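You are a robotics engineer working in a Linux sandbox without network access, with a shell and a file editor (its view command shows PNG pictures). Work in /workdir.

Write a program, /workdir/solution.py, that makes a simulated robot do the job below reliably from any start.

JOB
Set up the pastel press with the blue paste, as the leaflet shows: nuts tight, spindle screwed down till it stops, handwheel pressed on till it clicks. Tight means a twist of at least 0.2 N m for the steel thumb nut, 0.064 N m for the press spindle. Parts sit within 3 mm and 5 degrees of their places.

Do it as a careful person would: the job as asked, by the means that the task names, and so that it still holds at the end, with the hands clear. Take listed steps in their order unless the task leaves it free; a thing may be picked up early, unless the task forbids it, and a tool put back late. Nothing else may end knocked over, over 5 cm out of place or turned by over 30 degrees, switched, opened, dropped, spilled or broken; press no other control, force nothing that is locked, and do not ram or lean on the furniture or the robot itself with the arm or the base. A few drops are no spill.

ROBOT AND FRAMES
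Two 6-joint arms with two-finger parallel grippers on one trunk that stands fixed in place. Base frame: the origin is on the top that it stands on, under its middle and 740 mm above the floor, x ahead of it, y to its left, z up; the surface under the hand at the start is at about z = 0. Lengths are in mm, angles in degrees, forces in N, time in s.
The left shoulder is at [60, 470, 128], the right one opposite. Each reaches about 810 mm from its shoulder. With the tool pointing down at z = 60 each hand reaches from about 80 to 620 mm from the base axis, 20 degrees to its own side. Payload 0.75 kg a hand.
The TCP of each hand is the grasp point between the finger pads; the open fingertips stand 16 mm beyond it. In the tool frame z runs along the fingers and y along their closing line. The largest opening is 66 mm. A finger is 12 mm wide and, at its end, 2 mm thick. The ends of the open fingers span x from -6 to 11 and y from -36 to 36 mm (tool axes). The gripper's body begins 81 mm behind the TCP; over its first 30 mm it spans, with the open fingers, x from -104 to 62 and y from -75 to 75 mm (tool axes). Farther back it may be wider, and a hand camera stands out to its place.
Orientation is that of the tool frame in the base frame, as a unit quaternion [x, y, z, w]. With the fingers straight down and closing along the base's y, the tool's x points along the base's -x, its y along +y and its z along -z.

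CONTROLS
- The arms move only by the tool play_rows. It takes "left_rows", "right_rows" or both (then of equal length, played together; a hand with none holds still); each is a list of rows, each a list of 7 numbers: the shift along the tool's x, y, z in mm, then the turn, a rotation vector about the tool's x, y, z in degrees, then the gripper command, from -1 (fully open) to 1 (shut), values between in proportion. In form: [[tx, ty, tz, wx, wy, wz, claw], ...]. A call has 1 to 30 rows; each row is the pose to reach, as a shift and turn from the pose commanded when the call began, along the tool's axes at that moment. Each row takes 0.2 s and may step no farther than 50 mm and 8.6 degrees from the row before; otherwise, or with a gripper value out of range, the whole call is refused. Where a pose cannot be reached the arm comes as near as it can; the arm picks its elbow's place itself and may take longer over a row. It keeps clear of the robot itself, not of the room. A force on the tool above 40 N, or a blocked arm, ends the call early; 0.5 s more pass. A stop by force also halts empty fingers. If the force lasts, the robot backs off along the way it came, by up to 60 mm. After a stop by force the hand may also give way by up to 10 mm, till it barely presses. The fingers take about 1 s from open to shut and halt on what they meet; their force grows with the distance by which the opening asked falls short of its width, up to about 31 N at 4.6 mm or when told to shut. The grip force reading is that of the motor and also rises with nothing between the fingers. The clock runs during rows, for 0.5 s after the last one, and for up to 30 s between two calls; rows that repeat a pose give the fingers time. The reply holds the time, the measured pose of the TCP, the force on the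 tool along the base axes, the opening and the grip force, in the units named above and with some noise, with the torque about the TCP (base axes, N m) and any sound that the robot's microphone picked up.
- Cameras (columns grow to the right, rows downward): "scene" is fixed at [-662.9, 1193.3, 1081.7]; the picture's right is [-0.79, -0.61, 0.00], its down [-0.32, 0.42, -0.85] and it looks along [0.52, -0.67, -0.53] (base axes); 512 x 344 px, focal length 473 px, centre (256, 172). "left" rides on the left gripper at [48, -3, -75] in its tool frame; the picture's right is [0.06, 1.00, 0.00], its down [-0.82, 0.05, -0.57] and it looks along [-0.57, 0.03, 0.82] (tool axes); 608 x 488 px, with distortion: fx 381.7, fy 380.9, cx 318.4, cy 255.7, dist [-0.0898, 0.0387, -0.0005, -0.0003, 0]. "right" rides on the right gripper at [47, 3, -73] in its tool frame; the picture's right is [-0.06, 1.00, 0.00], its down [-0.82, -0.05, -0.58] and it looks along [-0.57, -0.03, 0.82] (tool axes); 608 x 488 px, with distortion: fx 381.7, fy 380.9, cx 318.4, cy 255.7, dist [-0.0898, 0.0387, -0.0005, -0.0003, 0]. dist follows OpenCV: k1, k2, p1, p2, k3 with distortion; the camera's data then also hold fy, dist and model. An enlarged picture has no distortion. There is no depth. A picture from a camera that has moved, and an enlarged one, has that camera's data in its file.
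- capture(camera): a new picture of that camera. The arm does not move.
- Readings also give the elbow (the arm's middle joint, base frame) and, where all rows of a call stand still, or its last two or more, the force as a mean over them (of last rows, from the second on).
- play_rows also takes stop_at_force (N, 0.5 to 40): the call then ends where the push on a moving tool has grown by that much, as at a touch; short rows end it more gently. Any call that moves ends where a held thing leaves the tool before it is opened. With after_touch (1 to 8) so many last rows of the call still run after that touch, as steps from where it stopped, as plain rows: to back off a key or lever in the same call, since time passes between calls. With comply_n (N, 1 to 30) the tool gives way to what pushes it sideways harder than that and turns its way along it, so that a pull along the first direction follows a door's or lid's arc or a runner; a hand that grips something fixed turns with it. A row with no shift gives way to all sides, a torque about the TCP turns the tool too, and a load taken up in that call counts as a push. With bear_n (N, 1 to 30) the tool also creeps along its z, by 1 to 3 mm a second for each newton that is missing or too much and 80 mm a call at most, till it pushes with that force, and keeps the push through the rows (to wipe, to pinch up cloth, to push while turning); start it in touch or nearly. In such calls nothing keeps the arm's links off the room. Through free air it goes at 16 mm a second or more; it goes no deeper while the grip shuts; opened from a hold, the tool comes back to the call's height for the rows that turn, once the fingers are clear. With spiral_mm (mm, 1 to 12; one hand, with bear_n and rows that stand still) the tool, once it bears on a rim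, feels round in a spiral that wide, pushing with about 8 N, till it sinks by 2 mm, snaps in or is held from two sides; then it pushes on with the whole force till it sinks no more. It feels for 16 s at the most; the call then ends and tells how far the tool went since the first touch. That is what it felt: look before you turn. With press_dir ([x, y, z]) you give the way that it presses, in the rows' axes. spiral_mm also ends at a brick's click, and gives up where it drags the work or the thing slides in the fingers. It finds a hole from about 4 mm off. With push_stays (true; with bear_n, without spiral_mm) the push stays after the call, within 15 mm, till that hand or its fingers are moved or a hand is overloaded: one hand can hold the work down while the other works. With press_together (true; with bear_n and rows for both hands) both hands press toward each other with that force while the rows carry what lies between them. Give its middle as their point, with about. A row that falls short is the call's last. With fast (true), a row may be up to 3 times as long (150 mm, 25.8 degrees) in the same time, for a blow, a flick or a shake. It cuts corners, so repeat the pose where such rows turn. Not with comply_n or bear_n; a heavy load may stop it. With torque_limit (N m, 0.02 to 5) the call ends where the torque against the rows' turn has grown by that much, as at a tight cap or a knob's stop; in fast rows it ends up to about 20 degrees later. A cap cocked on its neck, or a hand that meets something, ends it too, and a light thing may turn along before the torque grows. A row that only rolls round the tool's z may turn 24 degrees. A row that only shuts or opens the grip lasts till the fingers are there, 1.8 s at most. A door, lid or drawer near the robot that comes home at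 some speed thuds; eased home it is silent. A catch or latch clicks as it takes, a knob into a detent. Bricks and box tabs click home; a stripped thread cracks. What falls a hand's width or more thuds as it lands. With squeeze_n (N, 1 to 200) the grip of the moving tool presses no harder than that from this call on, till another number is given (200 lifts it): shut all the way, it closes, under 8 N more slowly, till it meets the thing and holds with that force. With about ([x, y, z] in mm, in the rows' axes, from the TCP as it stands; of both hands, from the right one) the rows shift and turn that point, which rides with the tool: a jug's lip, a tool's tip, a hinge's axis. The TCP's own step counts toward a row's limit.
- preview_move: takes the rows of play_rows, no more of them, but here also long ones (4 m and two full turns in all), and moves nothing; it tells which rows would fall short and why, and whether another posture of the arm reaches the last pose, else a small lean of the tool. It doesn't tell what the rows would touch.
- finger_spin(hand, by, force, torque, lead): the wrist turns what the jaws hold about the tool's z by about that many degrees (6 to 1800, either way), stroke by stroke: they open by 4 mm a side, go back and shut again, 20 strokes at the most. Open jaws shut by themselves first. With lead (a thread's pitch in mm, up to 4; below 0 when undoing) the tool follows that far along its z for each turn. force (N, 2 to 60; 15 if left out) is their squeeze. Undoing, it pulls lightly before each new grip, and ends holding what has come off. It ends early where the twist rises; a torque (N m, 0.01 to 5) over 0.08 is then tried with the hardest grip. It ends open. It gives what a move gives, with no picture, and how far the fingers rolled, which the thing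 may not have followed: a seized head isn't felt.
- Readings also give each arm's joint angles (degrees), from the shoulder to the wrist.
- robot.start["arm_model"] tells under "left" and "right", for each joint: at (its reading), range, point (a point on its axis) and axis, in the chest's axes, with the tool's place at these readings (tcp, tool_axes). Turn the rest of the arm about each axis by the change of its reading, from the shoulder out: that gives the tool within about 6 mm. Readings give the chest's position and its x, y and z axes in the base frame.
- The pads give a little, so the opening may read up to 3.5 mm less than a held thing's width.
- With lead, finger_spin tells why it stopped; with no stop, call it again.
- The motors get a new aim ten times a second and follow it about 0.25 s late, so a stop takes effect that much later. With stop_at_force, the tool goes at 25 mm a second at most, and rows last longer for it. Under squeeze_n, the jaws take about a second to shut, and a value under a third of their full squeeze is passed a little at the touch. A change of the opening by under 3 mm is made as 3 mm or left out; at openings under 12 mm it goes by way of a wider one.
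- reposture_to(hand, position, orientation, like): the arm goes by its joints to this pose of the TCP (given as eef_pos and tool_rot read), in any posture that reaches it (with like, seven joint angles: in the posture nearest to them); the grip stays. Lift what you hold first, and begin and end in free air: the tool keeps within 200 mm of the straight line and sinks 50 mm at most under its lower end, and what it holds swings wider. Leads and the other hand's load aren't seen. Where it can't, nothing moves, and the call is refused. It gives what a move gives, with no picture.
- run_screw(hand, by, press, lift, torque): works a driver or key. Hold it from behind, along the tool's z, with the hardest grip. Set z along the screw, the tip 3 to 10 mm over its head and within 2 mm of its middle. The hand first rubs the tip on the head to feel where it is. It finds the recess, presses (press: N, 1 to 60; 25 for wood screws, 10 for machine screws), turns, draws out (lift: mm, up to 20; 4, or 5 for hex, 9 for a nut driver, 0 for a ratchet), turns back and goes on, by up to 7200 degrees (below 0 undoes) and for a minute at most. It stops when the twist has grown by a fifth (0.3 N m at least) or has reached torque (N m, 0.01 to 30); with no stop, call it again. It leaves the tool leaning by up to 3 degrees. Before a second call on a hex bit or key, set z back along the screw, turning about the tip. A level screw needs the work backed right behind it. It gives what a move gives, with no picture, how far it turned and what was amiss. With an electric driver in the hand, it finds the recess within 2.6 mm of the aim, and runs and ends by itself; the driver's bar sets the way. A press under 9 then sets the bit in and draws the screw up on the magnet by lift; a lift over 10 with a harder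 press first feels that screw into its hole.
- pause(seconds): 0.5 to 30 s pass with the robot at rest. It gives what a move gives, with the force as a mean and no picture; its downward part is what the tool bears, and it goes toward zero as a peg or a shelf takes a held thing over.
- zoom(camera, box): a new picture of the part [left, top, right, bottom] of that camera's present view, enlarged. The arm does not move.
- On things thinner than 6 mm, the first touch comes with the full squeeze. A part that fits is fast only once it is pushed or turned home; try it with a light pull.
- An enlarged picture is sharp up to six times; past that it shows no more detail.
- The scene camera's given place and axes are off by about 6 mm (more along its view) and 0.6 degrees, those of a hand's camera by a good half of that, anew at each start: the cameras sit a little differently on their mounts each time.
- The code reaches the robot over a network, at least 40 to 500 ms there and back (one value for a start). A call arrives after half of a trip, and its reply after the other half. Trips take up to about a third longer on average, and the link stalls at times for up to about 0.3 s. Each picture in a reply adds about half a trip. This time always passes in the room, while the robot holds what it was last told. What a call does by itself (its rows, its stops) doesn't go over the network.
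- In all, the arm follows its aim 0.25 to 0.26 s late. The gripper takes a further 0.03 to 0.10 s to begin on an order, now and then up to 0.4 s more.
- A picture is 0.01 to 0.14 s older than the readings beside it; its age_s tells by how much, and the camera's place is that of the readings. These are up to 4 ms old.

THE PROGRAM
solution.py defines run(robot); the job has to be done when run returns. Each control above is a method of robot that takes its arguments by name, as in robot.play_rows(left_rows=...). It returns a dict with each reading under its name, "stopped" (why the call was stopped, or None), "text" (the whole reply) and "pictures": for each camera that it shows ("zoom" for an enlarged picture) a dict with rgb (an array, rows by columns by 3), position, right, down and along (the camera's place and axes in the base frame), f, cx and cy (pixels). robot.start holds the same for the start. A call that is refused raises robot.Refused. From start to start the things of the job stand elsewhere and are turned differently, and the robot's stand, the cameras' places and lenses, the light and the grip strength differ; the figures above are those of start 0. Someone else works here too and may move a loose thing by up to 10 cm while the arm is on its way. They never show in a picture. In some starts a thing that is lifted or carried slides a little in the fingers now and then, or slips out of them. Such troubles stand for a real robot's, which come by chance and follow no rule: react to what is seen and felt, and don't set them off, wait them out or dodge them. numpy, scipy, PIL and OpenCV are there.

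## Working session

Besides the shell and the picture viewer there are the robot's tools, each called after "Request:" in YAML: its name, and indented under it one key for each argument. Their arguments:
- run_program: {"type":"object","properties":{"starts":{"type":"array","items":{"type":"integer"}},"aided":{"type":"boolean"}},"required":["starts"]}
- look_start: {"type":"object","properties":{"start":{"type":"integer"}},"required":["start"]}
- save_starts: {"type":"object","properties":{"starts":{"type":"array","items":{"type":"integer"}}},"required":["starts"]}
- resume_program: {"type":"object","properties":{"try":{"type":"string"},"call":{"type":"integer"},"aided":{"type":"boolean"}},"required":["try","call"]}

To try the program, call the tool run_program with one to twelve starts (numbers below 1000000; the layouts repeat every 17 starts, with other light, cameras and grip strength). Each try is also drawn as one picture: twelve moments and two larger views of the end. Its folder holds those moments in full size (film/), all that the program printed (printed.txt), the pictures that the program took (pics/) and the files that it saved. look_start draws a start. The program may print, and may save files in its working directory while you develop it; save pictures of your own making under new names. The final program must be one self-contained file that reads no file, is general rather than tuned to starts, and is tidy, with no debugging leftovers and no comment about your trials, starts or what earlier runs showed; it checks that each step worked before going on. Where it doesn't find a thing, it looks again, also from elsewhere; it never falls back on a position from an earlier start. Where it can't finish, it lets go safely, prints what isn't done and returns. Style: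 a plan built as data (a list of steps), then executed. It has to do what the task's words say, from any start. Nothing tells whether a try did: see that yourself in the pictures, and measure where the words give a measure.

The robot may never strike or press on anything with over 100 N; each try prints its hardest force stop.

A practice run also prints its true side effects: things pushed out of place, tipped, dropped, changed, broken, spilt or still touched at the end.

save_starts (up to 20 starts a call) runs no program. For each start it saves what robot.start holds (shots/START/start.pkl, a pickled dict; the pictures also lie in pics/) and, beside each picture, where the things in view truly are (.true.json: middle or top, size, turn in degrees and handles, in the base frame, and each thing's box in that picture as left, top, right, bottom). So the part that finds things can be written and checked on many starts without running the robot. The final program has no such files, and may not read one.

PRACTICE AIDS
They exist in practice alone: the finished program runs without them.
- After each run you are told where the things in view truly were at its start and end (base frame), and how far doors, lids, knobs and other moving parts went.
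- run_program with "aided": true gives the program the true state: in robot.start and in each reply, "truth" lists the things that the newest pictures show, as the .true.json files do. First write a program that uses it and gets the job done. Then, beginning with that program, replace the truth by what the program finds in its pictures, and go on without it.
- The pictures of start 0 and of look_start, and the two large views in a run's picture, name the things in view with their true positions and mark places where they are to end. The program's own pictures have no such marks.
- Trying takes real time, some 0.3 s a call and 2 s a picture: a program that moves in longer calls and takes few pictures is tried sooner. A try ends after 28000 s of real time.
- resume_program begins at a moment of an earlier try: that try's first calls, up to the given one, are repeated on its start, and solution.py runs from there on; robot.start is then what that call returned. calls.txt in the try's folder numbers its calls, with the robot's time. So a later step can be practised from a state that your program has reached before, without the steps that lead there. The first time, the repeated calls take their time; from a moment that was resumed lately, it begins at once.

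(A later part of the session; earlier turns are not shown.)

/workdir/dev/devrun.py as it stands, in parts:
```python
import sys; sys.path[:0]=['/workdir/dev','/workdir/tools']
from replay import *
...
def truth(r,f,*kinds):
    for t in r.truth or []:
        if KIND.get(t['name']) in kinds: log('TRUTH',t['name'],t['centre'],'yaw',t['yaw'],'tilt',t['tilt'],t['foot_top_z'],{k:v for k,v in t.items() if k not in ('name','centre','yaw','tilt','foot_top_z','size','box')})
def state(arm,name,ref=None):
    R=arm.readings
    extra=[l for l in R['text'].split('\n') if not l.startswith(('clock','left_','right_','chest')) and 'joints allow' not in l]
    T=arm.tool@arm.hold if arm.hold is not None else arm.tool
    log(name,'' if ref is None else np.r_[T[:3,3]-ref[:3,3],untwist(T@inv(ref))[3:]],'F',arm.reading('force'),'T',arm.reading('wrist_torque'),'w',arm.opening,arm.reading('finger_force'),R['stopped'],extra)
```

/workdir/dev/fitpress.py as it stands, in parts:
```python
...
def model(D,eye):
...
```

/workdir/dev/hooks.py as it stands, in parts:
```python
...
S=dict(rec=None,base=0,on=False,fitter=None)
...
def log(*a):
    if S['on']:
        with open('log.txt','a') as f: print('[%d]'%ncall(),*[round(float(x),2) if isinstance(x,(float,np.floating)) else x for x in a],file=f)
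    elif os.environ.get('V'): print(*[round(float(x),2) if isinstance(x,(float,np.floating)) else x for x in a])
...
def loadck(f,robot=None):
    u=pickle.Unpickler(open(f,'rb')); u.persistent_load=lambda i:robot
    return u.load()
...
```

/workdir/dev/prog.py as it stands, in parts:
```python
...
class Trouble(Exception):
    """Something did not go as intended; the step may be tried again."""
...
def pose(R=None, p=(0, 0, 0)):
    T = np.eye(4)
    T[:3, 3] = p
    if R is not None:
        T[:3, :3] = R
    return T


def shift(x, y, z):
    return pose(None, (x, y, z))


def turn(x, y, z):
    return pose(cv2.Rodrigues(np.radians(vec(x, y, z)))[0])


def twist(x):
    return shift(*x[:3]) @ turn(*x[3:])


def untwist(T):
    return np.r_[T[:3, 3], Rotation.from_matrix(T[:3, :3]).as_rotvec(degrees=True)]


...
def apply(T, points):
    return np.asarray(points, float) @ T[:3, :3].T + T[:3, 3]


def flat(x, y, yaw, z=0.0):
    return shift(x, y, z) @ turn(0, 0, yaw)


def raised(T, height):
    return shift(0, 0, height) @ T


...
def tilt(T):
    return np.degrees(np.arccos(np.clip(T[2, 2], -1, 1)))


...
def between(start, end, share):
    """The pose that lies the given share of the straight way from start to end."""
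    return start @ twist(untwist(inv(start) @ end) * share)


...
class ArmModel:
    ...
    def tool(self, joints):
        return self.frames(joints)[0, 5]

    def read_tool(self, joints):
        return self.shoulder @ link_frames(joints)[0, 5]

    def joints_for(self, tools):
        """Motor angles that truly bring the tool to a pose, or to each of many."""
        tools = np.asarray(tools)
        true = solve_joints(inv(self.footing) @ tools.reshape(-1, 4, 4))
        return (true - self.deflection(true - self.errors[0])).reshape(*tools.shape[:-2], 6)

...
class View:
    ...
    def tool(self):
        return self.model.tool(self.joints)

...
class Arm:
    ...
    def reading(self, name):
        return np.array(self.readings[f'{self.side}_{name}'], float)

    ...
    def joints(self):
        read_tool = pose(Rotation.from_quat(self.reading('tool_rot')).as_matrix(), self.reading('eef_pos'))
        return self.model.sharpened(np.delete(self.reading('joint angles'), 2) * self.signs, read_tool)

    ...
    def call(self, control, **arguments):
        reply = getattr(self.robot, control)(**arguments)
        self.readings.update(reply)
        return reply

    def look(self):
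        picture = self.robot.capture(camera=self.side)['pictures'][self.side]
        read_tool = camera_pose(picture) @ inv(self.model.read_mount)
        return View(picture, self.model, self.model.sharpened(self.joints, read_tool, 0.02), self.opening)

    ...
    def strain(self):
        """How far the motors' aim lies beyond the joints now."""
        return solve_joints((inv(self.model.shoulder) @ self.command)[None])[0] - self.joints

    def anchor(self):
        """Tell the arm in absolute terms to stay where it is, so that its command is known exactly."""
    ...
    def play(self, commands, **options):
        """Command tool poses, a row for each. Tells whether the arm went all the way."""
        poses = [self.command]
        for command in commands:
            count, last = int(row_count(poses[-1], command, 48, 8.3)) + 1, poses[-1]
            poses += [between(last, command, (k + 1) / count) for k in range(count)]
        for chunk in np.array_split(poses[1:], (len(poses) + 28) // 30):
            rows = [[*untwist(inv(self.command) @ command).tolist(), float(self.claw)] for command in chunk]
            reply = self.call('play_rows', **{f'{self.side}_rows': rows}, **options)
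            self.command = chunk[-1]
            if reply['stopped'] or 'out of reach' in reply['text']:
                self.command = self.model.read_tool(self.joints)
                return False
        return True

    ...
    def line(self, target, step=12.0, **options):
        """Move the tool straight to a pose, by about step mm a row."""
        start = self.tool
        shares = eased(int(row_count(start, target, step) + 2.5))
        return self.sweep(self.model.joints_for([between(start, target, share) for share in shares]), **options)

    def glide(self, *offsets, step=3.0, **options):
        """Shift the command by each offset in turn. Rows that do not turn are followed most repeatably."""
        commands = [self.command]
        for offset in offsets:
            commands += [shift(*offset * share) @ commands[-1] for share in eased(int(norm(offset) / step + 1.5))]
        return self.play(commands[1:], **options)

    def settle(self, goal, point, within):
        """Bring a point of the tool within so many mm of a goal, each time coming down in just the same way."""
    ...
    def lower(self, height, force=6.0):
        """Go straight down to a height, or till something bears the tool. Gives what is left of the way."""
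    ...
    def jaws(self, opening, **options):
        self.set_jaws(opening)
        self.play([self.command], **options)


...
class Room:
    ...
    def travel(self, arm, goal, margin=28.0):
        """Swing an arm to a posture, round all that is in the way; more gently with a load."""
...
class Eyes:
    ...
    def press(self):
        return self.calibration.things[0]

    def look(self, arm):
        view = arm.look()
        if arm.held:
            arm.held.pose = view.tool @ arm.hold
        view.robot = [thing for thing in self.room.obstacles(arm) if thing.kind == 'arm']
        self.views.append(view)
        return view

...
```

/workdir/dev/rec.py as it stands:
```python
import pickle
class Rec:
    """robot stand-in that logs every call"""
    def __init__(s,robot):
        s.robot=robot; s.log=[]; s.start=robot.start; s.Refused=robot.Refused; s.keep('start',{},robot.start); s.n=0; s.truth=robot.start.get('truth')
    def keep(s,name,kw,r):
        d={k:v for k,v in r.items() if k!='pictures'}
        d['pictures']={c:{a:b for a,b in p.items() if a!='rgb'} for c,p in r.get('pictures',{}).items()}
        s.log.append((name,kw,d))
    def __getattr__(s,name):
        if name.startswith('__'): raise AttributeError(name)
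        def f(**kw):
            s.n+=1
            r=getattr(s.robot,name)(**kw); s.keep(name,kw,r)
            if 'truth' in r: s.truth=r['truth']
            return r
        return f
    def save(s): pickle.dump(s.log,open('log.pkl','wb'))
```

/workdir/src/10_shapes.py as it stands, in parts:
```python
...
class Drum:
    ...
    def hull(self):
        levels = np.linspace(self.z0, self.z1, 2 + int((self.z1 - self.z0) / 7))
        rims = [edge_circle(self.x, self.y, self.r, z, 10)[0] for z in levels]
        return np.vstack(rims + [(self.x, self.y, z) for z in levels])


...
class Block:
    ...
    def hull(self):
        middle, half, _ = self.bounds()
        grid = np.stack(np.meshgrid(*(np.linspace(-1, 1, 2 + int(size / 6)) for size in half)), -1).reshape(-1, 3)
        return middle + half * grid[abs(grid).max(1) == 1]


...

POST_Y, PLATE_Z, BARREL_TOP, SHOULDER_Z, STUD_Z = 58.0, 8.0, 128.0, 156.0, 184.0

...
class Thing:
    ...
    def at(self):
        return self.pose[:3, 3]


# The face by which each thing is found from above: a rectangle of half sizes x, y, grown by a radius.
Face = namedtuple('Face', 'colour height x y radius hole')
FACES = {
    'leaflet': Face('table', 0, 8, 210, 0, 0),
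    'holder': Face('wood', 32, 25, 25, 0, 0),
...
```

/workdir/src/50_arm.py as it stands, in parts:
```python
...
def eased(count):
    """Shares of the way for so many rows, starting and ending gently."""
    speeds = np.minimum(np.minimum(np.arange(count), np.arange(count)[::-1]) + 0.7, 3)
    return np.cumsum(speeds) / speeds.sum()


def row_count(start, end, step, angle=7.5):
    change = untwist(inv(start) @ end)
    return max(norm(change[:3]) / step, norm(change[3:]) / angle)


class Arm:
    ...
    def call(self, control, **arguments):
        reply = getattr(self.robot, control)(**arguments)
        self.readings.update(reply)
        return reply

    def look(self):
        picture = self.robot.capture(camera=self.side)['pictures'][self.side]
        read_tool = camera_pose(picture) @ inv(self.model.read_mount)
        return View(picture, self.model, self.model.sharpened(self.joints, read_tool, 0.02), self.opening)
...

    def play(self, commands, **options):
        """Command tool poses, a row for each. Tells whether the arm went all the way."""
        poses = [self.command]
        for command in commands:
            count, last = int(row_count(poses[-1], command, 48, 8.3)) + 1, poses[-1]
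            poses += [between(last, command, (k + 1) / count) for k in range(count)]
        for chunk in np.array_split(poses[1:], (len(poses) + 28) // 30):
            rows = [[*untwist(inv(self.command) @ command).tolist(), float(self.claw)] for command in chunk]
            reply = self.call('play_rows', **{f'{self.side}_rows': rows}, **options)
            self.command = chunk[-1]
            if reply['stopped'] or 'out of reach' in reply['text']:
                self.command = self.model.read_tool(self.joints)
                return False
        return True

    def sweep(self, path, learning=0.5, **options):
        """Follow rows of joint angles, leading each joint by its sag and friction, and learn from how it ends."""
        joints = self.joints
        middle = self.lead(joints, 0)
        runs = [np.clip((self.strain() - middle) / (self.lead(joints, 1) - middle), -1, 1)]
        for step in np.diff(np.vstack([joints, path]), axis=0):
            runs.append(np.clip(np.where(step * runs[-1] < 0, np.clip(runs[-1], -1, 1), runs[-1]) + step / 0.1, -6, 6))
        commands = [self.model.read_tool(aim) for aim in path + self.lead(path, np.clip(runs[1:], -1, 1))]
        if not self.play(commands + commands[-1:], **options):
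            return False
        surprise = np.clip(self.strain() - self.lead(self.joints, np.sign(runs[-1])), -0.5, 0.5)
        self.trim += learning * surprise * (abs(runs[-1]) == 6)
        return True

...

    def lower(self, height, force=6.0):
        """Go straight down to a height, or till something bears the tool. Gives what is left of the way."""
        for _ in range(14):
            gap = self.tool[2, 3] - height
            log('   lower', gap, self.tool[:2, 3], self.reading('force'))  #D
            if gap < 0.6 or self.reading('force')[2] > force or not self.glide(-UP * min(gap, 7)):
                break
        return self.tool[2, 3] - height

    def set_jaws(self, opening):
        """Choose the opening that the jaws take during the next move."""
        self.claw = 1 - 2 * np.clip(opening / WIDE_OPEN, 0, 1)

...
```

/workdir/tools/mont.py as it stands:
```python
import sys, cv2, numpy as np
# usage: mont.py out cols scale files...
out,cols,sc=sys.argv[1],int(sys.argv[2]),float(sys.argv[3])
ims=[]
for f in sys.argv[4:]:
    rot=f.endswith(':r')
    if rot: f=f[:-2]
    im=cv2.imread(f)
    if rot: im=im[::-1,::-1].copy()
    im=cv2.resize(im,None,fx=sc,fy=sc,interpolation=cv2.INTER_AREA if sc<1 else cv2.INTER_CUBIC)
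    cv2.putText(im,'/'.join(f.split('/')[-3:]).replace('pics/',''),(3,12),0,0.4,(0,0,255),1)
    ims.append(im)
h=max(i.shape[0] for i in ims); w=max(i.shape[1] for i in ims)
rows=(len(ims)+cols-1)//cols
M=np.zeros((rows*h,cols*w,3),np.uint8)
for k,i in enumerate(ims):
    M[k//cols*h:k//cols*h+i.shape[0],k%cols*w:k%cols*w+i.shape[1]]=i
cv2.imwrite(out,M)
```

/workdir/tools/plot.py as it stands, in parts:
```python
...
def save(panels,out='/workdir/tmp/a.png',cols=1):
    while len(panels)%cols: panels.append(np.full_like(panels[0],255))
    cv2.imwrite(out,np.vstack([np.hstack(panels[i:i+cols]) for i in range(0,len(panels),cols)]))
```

```bash
cd /workdir; cut -c1-260 runs/026_start3/log.txt
```

```text
[345] restored /workdir/runs/025_start3/ck/0345_603.6_281.7_469.9_332.8_305.5_-47.7_221.1.pkl 3.52
[345]    lower 6.47 [304.72 -51.59] [1.1 2.5 1. ]
[346]    lower -1.68 [304.92 -51.54] [3.6 7.4 3.2]
[346] low [ -0.46  -0.71   3.33   0.31  -1.03 137.02] F [3.6 7.4 3.2] T [-0.1   0.08  0.02] w 36.3 0.1 None []
[346]     j6 -139.74 [ 0.03 -2.16 -0.04 -0.02 -0.18 -0.2 ] [1.82, 3.49, 0.94]
[347] stroke 0 [  -0.79   -0.1     2.34    0.6     1.3  -161.93] F [ 2.1  5.4 -0.3] T [-0.13 -0.28  0.03] w 26.8 33.1 None []
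[347]     j6 159.4 [-0.11 -2.   -0.11  0.17 -0.01  0.66] [1.82, 3.49, 0.94]
[349] stroke 1 [  -1.28   -1.5     0.32    0.25    1.19 -162.24] F [-0.2  1.1  0.7] T [ 0.04 -0.27 -0.02] w 26.7 33.0 None []
[349]     j6 159.61 [-0.   -1.85 -0.34  0.02 -0.13  0.44] [1.82, 3.49, 0.94]
[351] stroke 2 [  -1.07   -1.11    0.05    0.52    1.31 -162.22] F [2.1 4.2 4.1] T [-0.16 -0.16  0.02] w 26.8 32.6 None []
[351]     j6 159.64 [-0.05 -1.79 -0.11  0.12 -0.24  0.42] [1.82, 3.49, 0.94]
[353] stroke 3 [  -0.97   -1.06   -0.65    0.75    1.64 -162.09] F [ 1.1  2.3 -0.9] T [-0.1  -0.36  0.  ] w 26.6 32.6 None []
[353]     j6 159.5 [-0.03 -1.51 -0.32  0.09 -0.04  0.56] [1.82, 3.49, 0.94]
[354] TRUTH press spindle [309.0, -51.0, 186.0] yaw -108.0 tilt 0 [150.0, 223.0] {}
[357] slow [-0.4   1.28 -0.96  1.32 -1.18 37.92] F [ 1.3  3.4 -0.2] T [ 0.11 -0.35  0.01] w 26.7 32.6 None []
[357]     j6 -40.47 [-0.13 -1.48 -0.33  0.01  0.51  0.53] [-0.3, -0.3, -0.81]
[358] TRUTH press spindle [309.0, -51.0, 186.0] yaw 156.0 tilt 0 [149.0, 222.0] {}
[359] slow [ 0.28  0.93 -1.    1.46 -0.9  -1.58] F [-0.6 -1.1 -0.2] T [-0.04  0.02  0.05] w 26.7 32.9 stopped in row 12 (right hand): the torque grew by the amount asked; the commanded pose is now the measured one ['stopped in row 12 (right hand): the torque g
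[359]     j6 -0.92 [-0.2  -1.5  -0.22  0.33  0.45 60.97] [-0.3, -0.3, -0.81]
[360] TRUTH press spindle [309.0, -51.0, 186.0] yaw 116.0 tilt 0 [149.0, 222.0] {}
[361] inc 0 [ 0.37  0.92 -1.01  1.46 -0.9  -2.36] F [0.6 1.  1. ] T [-0.11 -0.05  0.5 ] w 26.7 33.4 None []
[361]     j6 -0.14 [-0.2  -1.5  -0.21  0.34  0.46 60.19] [1.25, -0.62, 0.27]
[362] TRUTH press spindle [309.0, -51.0, 186.0] yaw 116.0 tilt 0 [149.0, 222.0] {}
[363] inc 1 [ 0.52  0.94 -1.09  1.49 -0.88 -5.23] F [2.8 0.5 0.2] T [-0.08 -0.01  0.54] w 26.7 33.5 None []
[363]     j6 2.72 [-0.19 -1.5  -0.23  0.36  0.49 57.33] [1.45, 0.16, -0.11]
[364] open [ 0.66  1.   -0.66  1.5  -0.87 -7.36] F [0.6 2.6 1.2] T [-0.07  0.05  0.  ] w 36.8 0.1 None []
[364]     j6 4.85 [-0.2  -1.54 -0.09  0.38  0.39 55.21] [-0.73, -1.76, -0.85]
[365] TRUTH press spindle [309.0, -51.0, 186.0] yaw 116.0 tilt 0 [149.0, 222.0] {}
[368] CHECKPOINT spindle done 659.5
[368] STEP handwheel right 3.27 0.0
[368] route [0, np.int32(1)] 1 14.48 [251.84 110.28] [32.65 40.  ]
[370] sight handwheel 0.67 244 [-0.35  0.24  0.34  0.02 -0.03 -0.02]
[373] sight handwheel 0.69 384 [ 0.02  0.25 -0.05  0.01 -0.09 -0.  ]
[373]    settle [-0.56  0.46 -0.43]
[373]    lower 18.07 [ 166.02 -290.65] [-0.3  0.2  2.5]
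[374]    lower 11.44 [ 166.26 -290.43] [ 0.6 -1.   2.1]
[375]    lower 5.01 [ 166.07 -290.9 ] [0.  1.1 1.6]
[376]    lower 0.29 [ 166.15 -290.78] [0.4 1.6 2.8]
[376] at grasp 0.29 [ 0.09 -0.55  0.29] [0.4 1.6 2.8]
[377] gripped 56.5 32.8 [-1.   1.3 13.2] None [-0.08 -0.54  0.01]
[378] lifted 56.5 [-0.4 -0.1 -3.7] None
[378] route [0, np.int32(16), np.int32(1)] 7 25.01 [ 56.98 166.94 269.87] [40. 30.]
[381] held handwheel 0.64 442 [-0.46 -0.23 -0.23  0.03 -0.07  0.  ] slid 0.64 [-0.48 -0.23 -0.21  0.07 -0.15  0.  ]
[381] sight press 0.94 85 [0.18 0.36 0.15 0.01 0.   0.03]
[382]    settle [-1.03  0.59  1.9 ]
[383]    settle [-0.02  0.45 -1.49]
[383] brought [-0.02  0.45 14.51 -0.16  0.35  0.3 ] F [4.1 8.3 4.5] T [-0.11  0.02  0.02] w 55.0 28.2 None []
[383]     j6 -2.83 [-0.16 -2.96  0.93  0.05 -0.88 -0.01] [-4.36, -7.7, -5.35]
[384] TRUTH black handwheel [311.0, -48.0, 231.0] yaw 14.0 tilt 0 [222.0, 240.0] {}
[385] CHECKPOINT wheel above 688.5
[385]    lower 20.52 [305.72 -48.74] [4.3 8.5 3.7]
[386]    lower 20.38 [305.32 -49.66] [4.4 7.6 7.5]
[386] lowered 20.4 [-0.23 -0.29 14.37  0.83 -0.29  0.28] F [4.4 7.6 7.5] T [-0.07  0.03 -0.05] w 55.0 28.3 None []
[386]     j6 -2.84 [-0.15 -1.96  0.61  0.09 -0.38 -0.  ] [4.78, 7.84, 3.78]
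[387] TRUTH black handwheel [310.0, -49.0, 231.0] yaw 14.0 tilt 1 [221.0, 241.0] {}
[388] push 0 [-0.22 -0.28 14.38  1.08 -0.43  0.28] F [3.5 6.8 8. ] T [-0.13  0.04 -0.04] w 55.0 28.1 None []
[388]     j6 -2.84 [-0.15 -1.81  0.75  0.1  -0.38 -0.  ] [4.78, 7.84, 3.78]
[389] push 1 [-0.33 -0.26 14.42  1.37 -0.5   0.28] F [3.8 7.2 9.5] T [-0.12  0.06 -0.01] w 55.0 28.6 None []
[389]     j6 -2.84 [-0.13 -1.62  0.84  0.   -0.37 -0.  ] [4.78, 7.84, 3.78]
[390] TRUTH black handwheel [310.0, -50.0, 231.0] yaw 14.0 tilt 2 [220.0, 241.0] {}
[391] push 2 [-0.88 -1.79 10.63  0.89 -0.2   0.26] F [2.5 4.3 3. ] T [-0.12  0.04  0.  ] w 55.0 28.3 None []
[391]     j6 -2.86 [-0.08 -1.68  0.58 -0.02 -0.63  0.02] [4.78, 7.84, 3.78]
[392] push 3 [-0.74 -1.91  6.69  0.67 -0.07  0.24] F [1.7 4.8 4.3] T [-0.14  0.05 -0.01] w 55.0 28.1 None []
[392]     j6 -2.87 [-0.06 -1.85  0.49 -0.02 -0.62  0.03] [4.78, 7.84, 3.78]
[393] TRUTH black handwheel [310.0, -51.0, 223.0] yaw 14.0 tilt 1 [214.0, 233.0] {}
[394] push 4 [-0.57 -1.87  3.82  0.56 -0.03  0.23] F [2.  4.4 7.3] T [-0.25  0.11  0.  ] w 55.0 27.9 None []
[394]     j6 -2.88 [-0.06 -1.97  0.51  0.01 -0.64  0.03] [4.78, 7.84, 3.78]
[395] push 5 [-0.61 -1.97  3.84  0.97 -0.28  0.23] F [3.5 6.  7.7] T [-0.27  0.06  0.04] w 55.0 28.1 None []
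[395]     j6 -2.88 [-0.06 -1.55  0.21  0.02 -0.28  0.03] [4.78, 7.84, 3.78]
[396] TRUTH black handwheel [310.0, -51.0, 221.0] yaw 14.0 tilt 1 [211.0, 231.0] {}
[397] push 6 [-0.52 -2.05  3.77  0.99 -0.3   0.23] F [3.3 5.8 8.3] T [-0.27  0.08 -0.02] w 55.0 28.4 None []
[397]     j6 -2.89 [-0.04 -1.63  0.73  0.02 -0.68  0.04] [4.78, 7.84, 3.78]
[398] push 7 [-0.58 -2.1   3.82  1.49 -0.54  0.22] F [ 3.1  6.6 10.8] T [-0.23  0.1  -0.01] w 55.0 28.1 None []
[398]     j6 -2.89 [-0.03 -1.15  0.33 -0.02 -0.22  0.04] [4.78, 7.84, 3.78]
[399] TRUTH black handwheel [310.0, -51.0, 221.0] yaw 14.0 tilt 2 [210.0, 231.0] {}
[400] push 8 [-0.91 -1.84  3.88  1.78 -0.66  0.23] F [ 3.2  6.  11. ] T [-0.19  0.11 -0.02] w 55.0 28.4 None []
[400]     j6 -2.87 [-0.06 -0.96  0.41 -0.07 -0.18  0.02] [4.78, 7.84, 3.78]
[401] push 9 [-0.93 -1.96  3.86  1.81 -0.68  0.23] F [ 2.8  3.9 11.6] T [-0.26  0.14 -0.01] w 55.0 28.1 None []
[401]     j6 -2.88 [-0.05 -1.    0.87 -0.07 -0.56  0.03] [4.78, 7.84, 3.78]
[402] TRUTH black handwheel [310.0, -51.0, 221.0] yaw 14.0 tilt 2 [210.0, 231.0] {}
[405] left [-1.27 -2.84 56.03  1.3  -0.4   0.3 ] F [-4.6 -7.5 -5.8] T [ 0.12 -0.02  0.02] w 66.0 0.0 None []
[405]     j6 -2.86 [-0.04 -0.64 -0.26  0.11 -0.03  0.32] [-3.53, -5.76, -4.36]
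[406] TRUTH black handwheel [309.0, -51.0, 220.0] yaw 15.0 tilt 0 [211.0, 229.0] {}
```

```bash
cd /workdir && cat > solution.py <<'EOF'
import sys; sys.path.insert(0,'/workdir/dev')
from devrun import *
import glob
def run(robot):
    r=Rec(robot); hooks.S.update(rec=r,on=True,base=406)
    f=hooks.loadck(glob.glob('/workdir/runs/026_start3/ck/0385*')[0],r); f.arms[0].readings.update(r.start)
    try:
        arm=f.arms[1]; seat=f.seat; step=PLAN[9]; arm.anchor()
        th=arm.held; arm.held=None; th.pose,th.state=raised(seat,3),'fitted'
        def rep(n,look=True):
            state(arm,n,seat); log('    j6',arm.joints[5],arm.strain(),arm.readings.get(arm.side+'_mean force'))
            if look: f.eyes.look(arm); r.truth=[t for t in r.truth if t['centre'][2]>100]; truth(r,f,step.kind)
        arm.hold=shift(3.7,0,16.3)@inv(pose(arm.tool[:3,:3]))@pose(seat[:3,:3])
        arm.jaws(0); arm.settle(seat[:3,3]+26*UP,arm.hold[:3,3],1); rep('above')
        arm.lower(arm.tool[2,3]-12,8); rep('touch')
        for k in range(12):
            arm.glide(-UP*5); rep('push %d'%k,k%2)
            if arm.reading('force')[2]>33 or 'heard' in arm.readings['text']: break
        arm.line(raised(arm.tool,40)); rep('left'); arm.hold=None
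        step=PLAN[6]; seat=f.eyes.press.pose@step.seat
        T=shift(*seat[:3,3]+(0,0,3.5+16))@turn(0,0,90)@DOWN
        arm.jaws(36); f.room.travel(arm,arm.model.joints_for(raised(T,45)),15); arm.line(raised(T,15)); arm.settle(T[:3,3]+15*UP,(0,0,0),.6); arm.lower(T[2,3]); arm.hold=inv(T)@seat; rep('upright')
        arm.jaws(0)
        for k in range(10):
            arm.call('play_rows',right_rows=[[0,0,0,0,0,3.0,1]]*3); arm.command=arm.command@turn(0,0,3); rep('inc %d'%k)
            if arm.opening<24.5: break
        arm.jaws(36); rep('open')
    except Exception: log(traceback.format_exc())
    finally: r.save()
EOF
```

```text
(no output)
```

Request:
resume_program:
  try: "026_start3"
  call: 406
  aided: true

```text
start 3: the program ran to its end; ended at 757 s after 49 calls; force stops 0; side effects: press wheel is still touched; picture: runs/027_start3/film.png
truly, at the start (base frame, mm): catch tray middle [137.0, 252.0, 8.0], turned -53.0 degrees; brass die middle [189.0, 129.0, 16.0], turned 46.0 degrees; steel barrel middle [287.0, 160.0, 35.0], turned -122.0 degrees; blue paste slug middle [409.0, 13.0, 23.0], turned 131.0 degrees; white piston middle [403.0, 175.0, 16.0], turned 123.0 degrees; red yoke middle [546.0, -236.0, 11.0], turned 61.0 degrees; steel thumb nut middle [422.0, -103.0, 8.0], turned 39.0 degrees; steel thumb nut middle [351.0, -339.0, 8.0], turned 120.0 degrees; press spindle middle [240.0, -235.0, 37.0], turned 68.0 degrees; press leaflet middle [604.0, 204.0, 133.0], turned -93.0 degrees
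truly, at the end (base frame, mm): catch tray middle [285.0, -51.0, 16.0], turned 90.0 degrees; brass die middle [309.0, -50.0, 54.0], turned 55.0 degrees; steel barrel middle [310.0, -50.0, 93.0], turned 34.0 degrees; red yoke middle [309.0, -51.0, 167.0], turned 90.0 degrees; steel thumb nut middle [310.0, -108.0, 177.0], turned -43.0 degrees; press spindle middle [309.0, -51.0, 186.0], turned 116.0 degrees; black handwheel middle [309.0, -51.0, 219.0], turned 8.0 degrees; press leaflet middle [604.0, 204.0, 133.0], turned -93.0 degrees
```

```bash
cd /workdir; cut -c1-260 runs/027_start3/log.txt;  rm -f tmp/a.png; python3 tools/mont.py tmp/a.png 3 1.0 runs/026_start3/ov/0373.png runs/026_start3/ov/0381.png $(ls runs/026_start3/pics/*.png | tail -8 | head -1) $(ls runs/026_start3/pics/*.png | tail -1) runs/025_start3/ov/0324.png runs/025_start3/ov/0314.png
```

```text
[408]    settle [-3.32 -5.48 33.02]
[409]    settle [-1.69  1.77 -4.21]
[410]    settle [ 1.27  0.46 -3.35]
[411]    settle [-0.23 -0.18 -0.27]
[411] above [-0.23 -0.18 25.73 -0.64  0.41 -0.17] F [5.8 7.6 3.6] T [-0.09  0.04 -0.02] w 0.0 24.9 None []
[411]     j6 -2.46 [-0.11 -2.58  0.24  0.05 -0.37 -0.32] [1.81, 3.07, 2.04]
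[412] TRUTH black handwheel [309.0, -51.0, 220.0] yaw 8.0 tilt 0 [211.0, 229.0] {}
[412]    lower 12.0 [307.2 -46.9] [5.8 7.6 3.6]
[413]    lower 8.24 [307.12 -47.08] [4.6 7.8 5.5]
[414]    lower 8.29 [306.96 -47.53] [5.8 9.2 9.3]
[414] touch [-0.25 -0.39 21.92  0.82 -0.36 -0.13] F [5.8 9.2 9.3] T [-0.08  0.02 -0.01] w 0.0 24.4 None []
[414]     j6 -2.56 [-0.07 -1.62  0.64 -0.02 -0.08 -0.24] [1.81, 3.07, 2.04]
[415] TRUTH black handwheel [309.0, -51.0, 220.0] yaw 8.0 tilt 0 [211.0, 229.0] {}
[416] push 0 [-0.39 -0.44 21.76  1.46 -0.75 -0.13] F [ 6.5 10.3 12.6] T [-0.09  0.02 -0.06] w 0.0 24.6 None []
[416]     j6 -2.55 [-0.08 -1.14  0.79 -0.01  0.04 -0.25] [1.81, 3.07, 2.04]
[417] push 1 [-0.42 -0.49 21.74  2.23 -1.19 -0.14] F [ 5.9 11.4 15.4] T [-0.12  0.03  0.02] w 0.0 24.5 None []
[417]     j6 -2.56 [-0.08 -0.51  0.71 -0.02  0.38 -0.25] [1.81, 3.07, 2.04]
[418] TRUTH black handwheel [309.0, -51.0, 220.0] yaw 8.0 tilt 0 [211.0, 229.0] {}
[419] push 2 [-0.3  -0.57 21.77  2.87 -1.56 -0.16] F [ 7.9 11.9 18.1] T [-0.07  0.04 -0.03] w 0.0 24.9 None []
[419]     j6 -2.57 [-0.06 -0.03  0.9  -0.02  0.46 -0.25] [1.81, 3.07, 2.04]
[420] push 3 [-0.54 -0.88 21.12  3.37 -1.87 -0.13] F [ 6.4 12.6 19.6] T [-0.1   0.02 -0.01] w 0.0 24.9 None []
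[420]     j6 -2.6 [-0.07  0.44  0.97 -0.01  0.51 -0.22] [1.81, 3.07, 2.04]
[421] TRUTH black handwheel [309.0, -51.0, 220.0] yaw 8.0 tilt 2 [209.0, 230.0] {}
[422] push 4 [-0.29 -0.45 20.61  3.83 -2.09 -0.19] F [ 5.7  9.9 22.6] T [-0.16  0.05  0.  ] w 0.0 24.7 None ['heard: snap']
[422]     j6 -2.55 [-0.05  0.61  1.54 -0.06  0.28 -0.27] [1.81, 3.07, 2.04]
[423] left [ 0.05  0.23 58.98  3.59 -1.97 -0.07] F [-4.1 -8.3 -5.6] T [ 0.12 -0.06  0.04] w 0.0 24.6 None []
[423]     j6 -2.57 [-0.06 -0.71 -0.16 -0.01 -0.42  0.15] [1.81, 3.07, 2.04]
[424] TRUTH black handwheel [309.0, -51.0, 219.0] yaw 8.0 tilt 0 [210.0, 228.0] {}
[425] route [0, np.int32(19), np.int32(1)] 3 9.67 [283.17 244.11 234.13] [38.13 26.21]
[427]    settle [-0.36 -0.52 -0.19]
[428]    settle [-0.87  1.16  1.92]
[429]    settle [ 0.35 -0.29 -1.13]
[429]    lower 13.87 [ 305.76 -108.03] [1.  2.4 3.5]
[430]    lower 6.76 [ 305.89 -107.96] [1.3 2.4 2. ]
[431]    lower -0.5 [ 305.9  -108.31] [1.  2.8 1.8]
[431] upright [ 0.51 -0.57 -0.5   0.01 -0.04 -0.16] F [1.  2.8 1.8] T [-0.07  0.09  0.  ] w 36.0 0.1 None []
[431]     j6 -36.43 [-0.2  -1.04  0.26  0.16 -0.4  -0.02] [3.73, 5.63, 2.46]
[432] TRUTH steel thumb nut [310.0, -108.0, 177.0] yaw -37.0 tilt 0 [170.0, 185.0] {}
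[434] inc 0 [ 0.17 -0.64 -1.01  0.13  0.06 -1.66] F [0.8 2.4 3.3] T [-0.12 -0.15  0.28] w 25.6 33.1 None []
[434]     j6 -34.98 [-0.16 -0.96  0.04  0.01 -0.22  1.52] [0.61, 2.05, 4.6]
[435] TRUTH steel thumb nut [310.0, -108.0, 177.0] yaw -38.0 tilt 0 [170.0, 185.0] {}
[436] inc 1 [ 0.17 -0.62 -1.    0.16  0.09 -4.8 ] F [0.9 1.6 3.8] T [-0.13  0.09  0.38] w 25.6 33.2 None []
[436]     j6 -31.86 [-0.14 -0.96  0.04 -0.03 -0.22  1.4 ] [0.85, 1.96, 4.37]
[437] TRUTH steel thumb nut [310.0, -108.0, 177.0] yaw -41.0 tilt 0 [170.0, 185.0] {}
[438] inc 2 [-0.04 -0.74 -1.12  0.15  0.19 -7.46] F [1.  2.6 4.5] T [-0.08 -0.04  0.3 ] w 25.8 32.4 None []
[438]     j6 -29.23 [-0.12 -0.96  0.02 -0.11 -0.25  1.77] [1.45, 2.23, 4.2]
[439] TRUTH steel thumb nut [310.0, -108.0, 177.0] yaw -42.0 tilt 0 [170.0, 185.0] {}
[440] inc 3 [  0.05  -0.58  -1.08   0.23   0.18 -10.78] F [1.3 1.8 4.4] T [-0.13 -0.03  0.28] w 25.9 33.2 None []
[440]     j6 -25.92 [-0.11 -0.93 -0.02 -0.14 -0.16  1.46] [0.91, 2.17, 3.83]
[441] TRUTH steel thumb nut [310.0, -108.0, 177.0] yaw -42.0 tilt 0 [170.0, 185.0] {}
[442] inc 4 [ -0.07  -0.65  -1.28   0.22   0.24 -13.93] F [1.1 2.3 4.3] T [-0.11 -0.03  0.25] w 25.9 33.2 None []
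[442]     j6 -22.79 [-0.09 -0.93 -0.05 -0.19 -0.16  1.34] [1.02, 2.39, 3.76]
[443] TRUTH steel thumb nut [310.0, -108.0, 177.0] yaw -43.0 tilt 0 [170.0, 185.0] {}
[444] inc 5 [ -0.08  -0.7   -1.33   0.23   0.3  -17.04] F [0.9 1.6 4.5] T [-0.14 -0.02  0.19] w 25.8 33.5 None []
[444]     j6 -19.71 [-0.06 -0.93 -0.07 -0.24 -0.15  1.25] [0.73, 1.44, 3.32]
[445] TRUTH steel thumb nut [310.0, -108.0, 177.0] yaw -43.0 tilt 0 [170.0, 185.0] {}
[446] inc 6 [ -0.13  -0.78  -1.4    0.2    0.3  -20.94] F [-0.7 -1.4  5.2] T [ 0.   -0.08 -0.02] w 25.5 32.5 None []
[446]     j6 -15.8 [-0.07 -0.92 -0.09 -0.22 -0.15  0.34] [-0.79, -0.03, 3.78]
[447] TRUTH steel thumb nut [310.0, -108.0, 177.0] yaw -43.0 tilt 0 [170.0, 185.0] {}
[448] inc 7 [ -0.35  -1.08  -1.4    0.11   0.15 -23.43] F [-0.9  0.6  2. ] T [0.08 0.09 0.08] w 25.3 32.9 None []
[448]     j6 -13.21 [-0.16 -0.86 -0.18 -0.05 -0.14  0.75] [-1.3, -0.3, 1.8]
[449] TRUTH steel thumb nut [310.0, -108.0, 177.0] yaw -43.0 tilt 0 [170.0, 185.0] {}
[450] inc 8 [ -0.32  -1.16  -1.4    0.1    0.14 -26.05] F [-1.3 -0.1  1.6] T [-0.07 -0.05  0.2 ] w 25.1 33.2 None []
[450]     j6 -10.59 [-0.15 -0.85 -0.19 -0.04 -0.14  1.13] [0.07, 0.01, 1.72]
[451] TRUTH steel thumb nut [310.0, -108.0, 177.0] yaw -43.0 tilt 0 [170.0, 185.0] {}
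[452] inc 9 [ -0.3   -1.07  -1.49   0.11   0.16 -28.92] F [-0.2  0.4  1.5] T [-0.05 -0.07  0.25] w 25.1 32.5 None []
[452]     j6 -7.73 [-0.15 -0.87 -0.18 -0.06 -0.13  1.27] [0.46, 0.33, 1.73]
[453] TRUTH steel thumb nut [310.0, -108.0, 177.0] yaw -43.0 tilt 0 [170.0, 185.0] {}
[454] open [  3.54  -3.77  -1.11   0.01  -0.23 -30.24] F [ 0.2 -3.5  4.1] T [0.42 0.05 0.07] w 35.9 0.1 None []
[454]     j6 -6.81 [ 0.27 -0.82 -0.18  0.35 -0.14  0.35] [0.98, -2.66, 5.19]
[455] TRUTH steel thumb nut [310.0, -108.0, 177.0] yaw -43.0 tilt 0 [170.0, 185.0] {}
```

View /workdir/tmp/a.png

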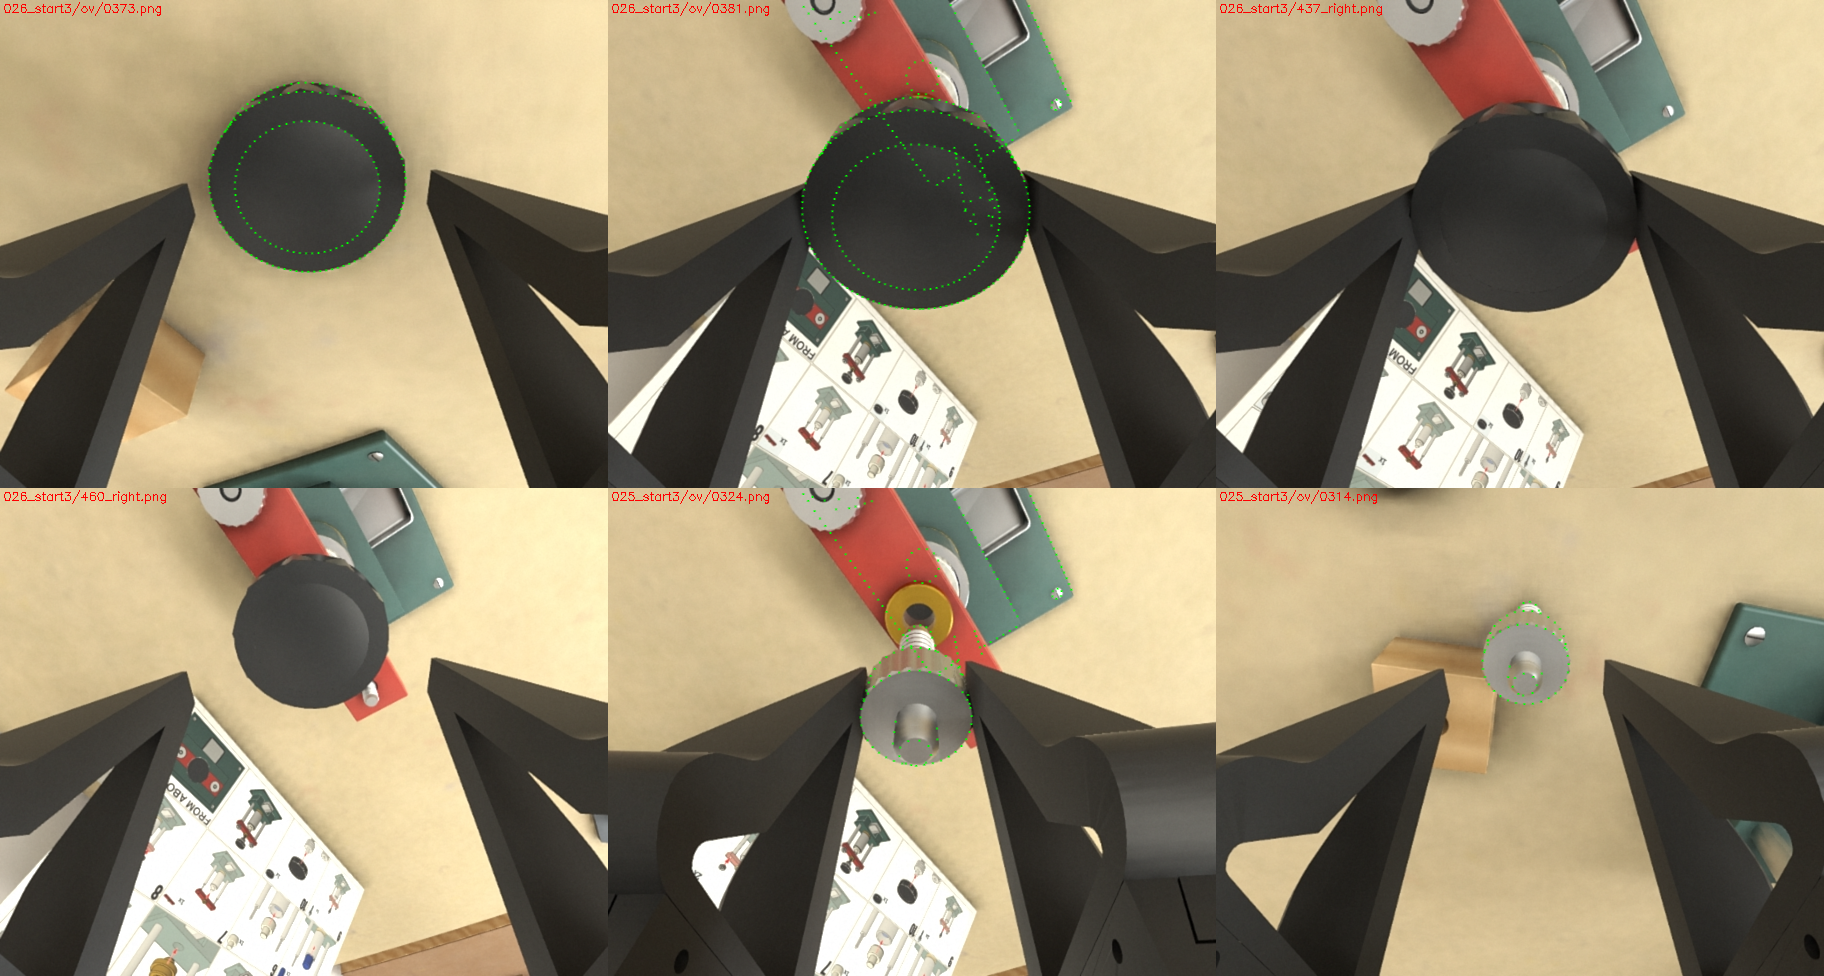

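```bash
cd /workdir && cat > src/65_plan.py <<'EOF'
# ---------------------------------------------------------------- the plan

# seat: the pose in which the part ends, in the press's frame. Counted from there, the hand that brings the
# part leads it from entry to release. actions: the methods of Fitter that do the step, in their order.
Step = namedtuple('Step', 'title kind seat entry release actions')
PLAN = [
    Step('slide the catch tray under the bridge', 'tray', shift(-25.5, 0, 8), (-78, 0, 3), (-46, 0, 0),
         ('deliver', 'slide_home')),
    Step('set the die in the bridge', 'die', shift(0, 0, 38), (0, 0, 12), (0, 0, 0), ('deliver',)),
    Step('set the barrel on the die', 'barrel', shift(0, 0, 58), (0, 0, 12), (0, 0, 0), ('deliver',)),
    Step('put the blue paste in the barrel', 'slug', shift(0, 0, 70), (0, 0, 58), (0, 0, 28), ('deliver',)),
    Step('set the piston on the paste', 'piston', shift(0, 0, 116), (0, 0, 12), (0, 0, 0), ('deliver',)),
    Step('set the yoke on the posts', 'yoke', flat(0, 0, 90, SHOULDER_Z), (0, 0, 28), (0, 0, 0), ('deliver',)),
    Step('tighten the right thumb nut', 'nut', shift(0, -POST_Y, 170), (0, 0, 14), (0, 0, 7.7),
         ('deliver', 'screw_down')),
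    Step('tighten the left thumb nut', 'nut', shift(0, POST_Y, 170), (0, 0, 14), (0, 0, 7.7),
         ('deliver', 'screw_down')),
    Step('screw the spindle down till it stops', 'spindle', shift(0, 0, 149), (0, 0, 29), (0, 0, 10.5),
         ('deliver', 'screw_down')),
    Step('press the handwheel on till it clicks', 'handwheel', shift(0, 0, 210), (0, 0, 12), (0, 0, 1.5),
         ('deliver', 'press_home')),
]

# width: between the pads. tips: their height above the part's foot. squeeze: in N.
Grip = namedtuple('Grip', 'width tips squeeze', defaults=(200,))
GRIPS = {
    'tray': Grip(50, 3),
    'die': Grip(39.5, 22.5),
    'barrel': Grip(50, 48),
    'slug': Grip(38, 32, squeeze=6),
    'piston': Grip(22, 20),
    'yoke': Grip(34, 3),
    'nut': Grip(26.5, 3.5),
    'spindle': Grip(27.5, 45),
    'handwheel': Grip(57, 3.5),
}

# tight: the least twist in N m. aim: the twist to try for, which leaves a margin.
Thread = namedtuple('Thread', 'pitch tight aim')
THREADS = {'nut': Thread(1.25, 0.2, 0.3), 'spindle': Thread(1.75, 0.064, 0.16)}


EOF
python3 - <<'EOF'
s=open('/workdir/src/10_shapes.py').read()
s=s.replace("POST_Y, PLATE_Z, BARREL_TOP, SHOULDER_Z, STUD_Z = 58.0, 8.0, 128.0, 156.0, 184.0","POST_Y, SHOULDER_Z, STUD_Z = 58.0, 156.0, 184.0")
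s=s.replace('''        return self.pose[:3, 3]

''','''        return self.pose[:3, 3]

    @property
    def top(self):
        return apply(self.pose, hull(self.solids))[:, 2].max()

''')
open('/workdir/src/10_shapes.py','w').write(s)

s=open('/workdir/src/50_arm.py').read()
s=s.replace('''        self.readings.update(reply)
        return reply
''','''        self.readings.update(reply)
        if reply.get('stopped') or 'heard' in reply['text']: log('   !', reply.get('stopped'), [l for l in reply['text'].split(chr(10)) if 'heard' in l])  #D
        if self.held and self.opening < GRIPS[self.held.kind].width - 7:
            raise Trouble(f'the {self.held.kind} has left the fingers')
        return reply
''')
a=s.index('    def play('); b=s.index('    def sweep(')
s=s[:a]+'''    def play(self, commands, angle=8.3, **options):
        """Command tool poses, a row for each. Tells whether the arm went all the way."""
        poses = [self.command]
        for command in commands:
            count, last = int(row_count(poses[-1], command, 48, angle)) + 1, poses[-1]
            poses += [between(last, command, (k + 1) / count) for k in range(count)]
        for chunk in np.array_split(poses[1:], (len(poses) + 28) // 30):
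            rows = [[*untwist(inv(self.command) @ command).round(4).tolist(), float(self.claw)] for command in chunk]
            reply = self.call('play_rows', **{f'{self.side}_rows': rows}, **options)
            self.command = chunk[-1]
            if reply['stopped'] or 'out of reach' in reply['text']:
                log('   ! cut short', reply['text'].split(chr(10))[-1][:200])  #D
                self.command = self.model.read_tool(self.joints)
                return False
        return True

'''+s[b:]
a=s.index('    def lower('); b=s.index('    def set_jaws(')
s=s[:a]+'''    def lower(self, height, force=4.5):
        """Go straight down to a height, or till something bears the tool. Gives what is left of the way."""
        force += max(self.reading('force')[2], 1.5)
        for _ in range(14):
            gap = self.tool[2, 3] - height
            log('   lower', gap, self.tool[:2, 3], self.reading('force'))  #D
            if gap < 0.9 or self.reading('force')[2] > force or not self.glide(-UP * np.clip(gap, 1.5, 7)):
                break
        return self.tool[2, 3] - height

    def swivel(self, pivot, angle, sink, step, **options):
        """Set the jaws, then turn clockwise about an upright axis while sinking. Tells whether it went all the way."""
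        if tilt(self.tool) > 174:
            shares = np.r_[0, eased(int(abs(angle) / step + 2.3))]
            rolled = [self.command @ twist(vec(0, 0, sink, 0, 0, angle) * share) for share in shares]
            return self.play(rolled, 24, **options)
        self.play([self.command])
        shares = eased(int(abs(angle) / min(step, 7.5) + 2.3))
        tools = [shift(*pivot) @ twist(vec(0, 0, -sink, 0, 0, -angle) * share) @ shift(*-pivot) @ self.tool
                 for share in shares]
        return self.sweep(self.model.joints_for(tools), 0, **options)

'''+s[b:]
open('/workdir/src/50_arm.py','w').write(s)
EOF
```

```text
(no output)
```

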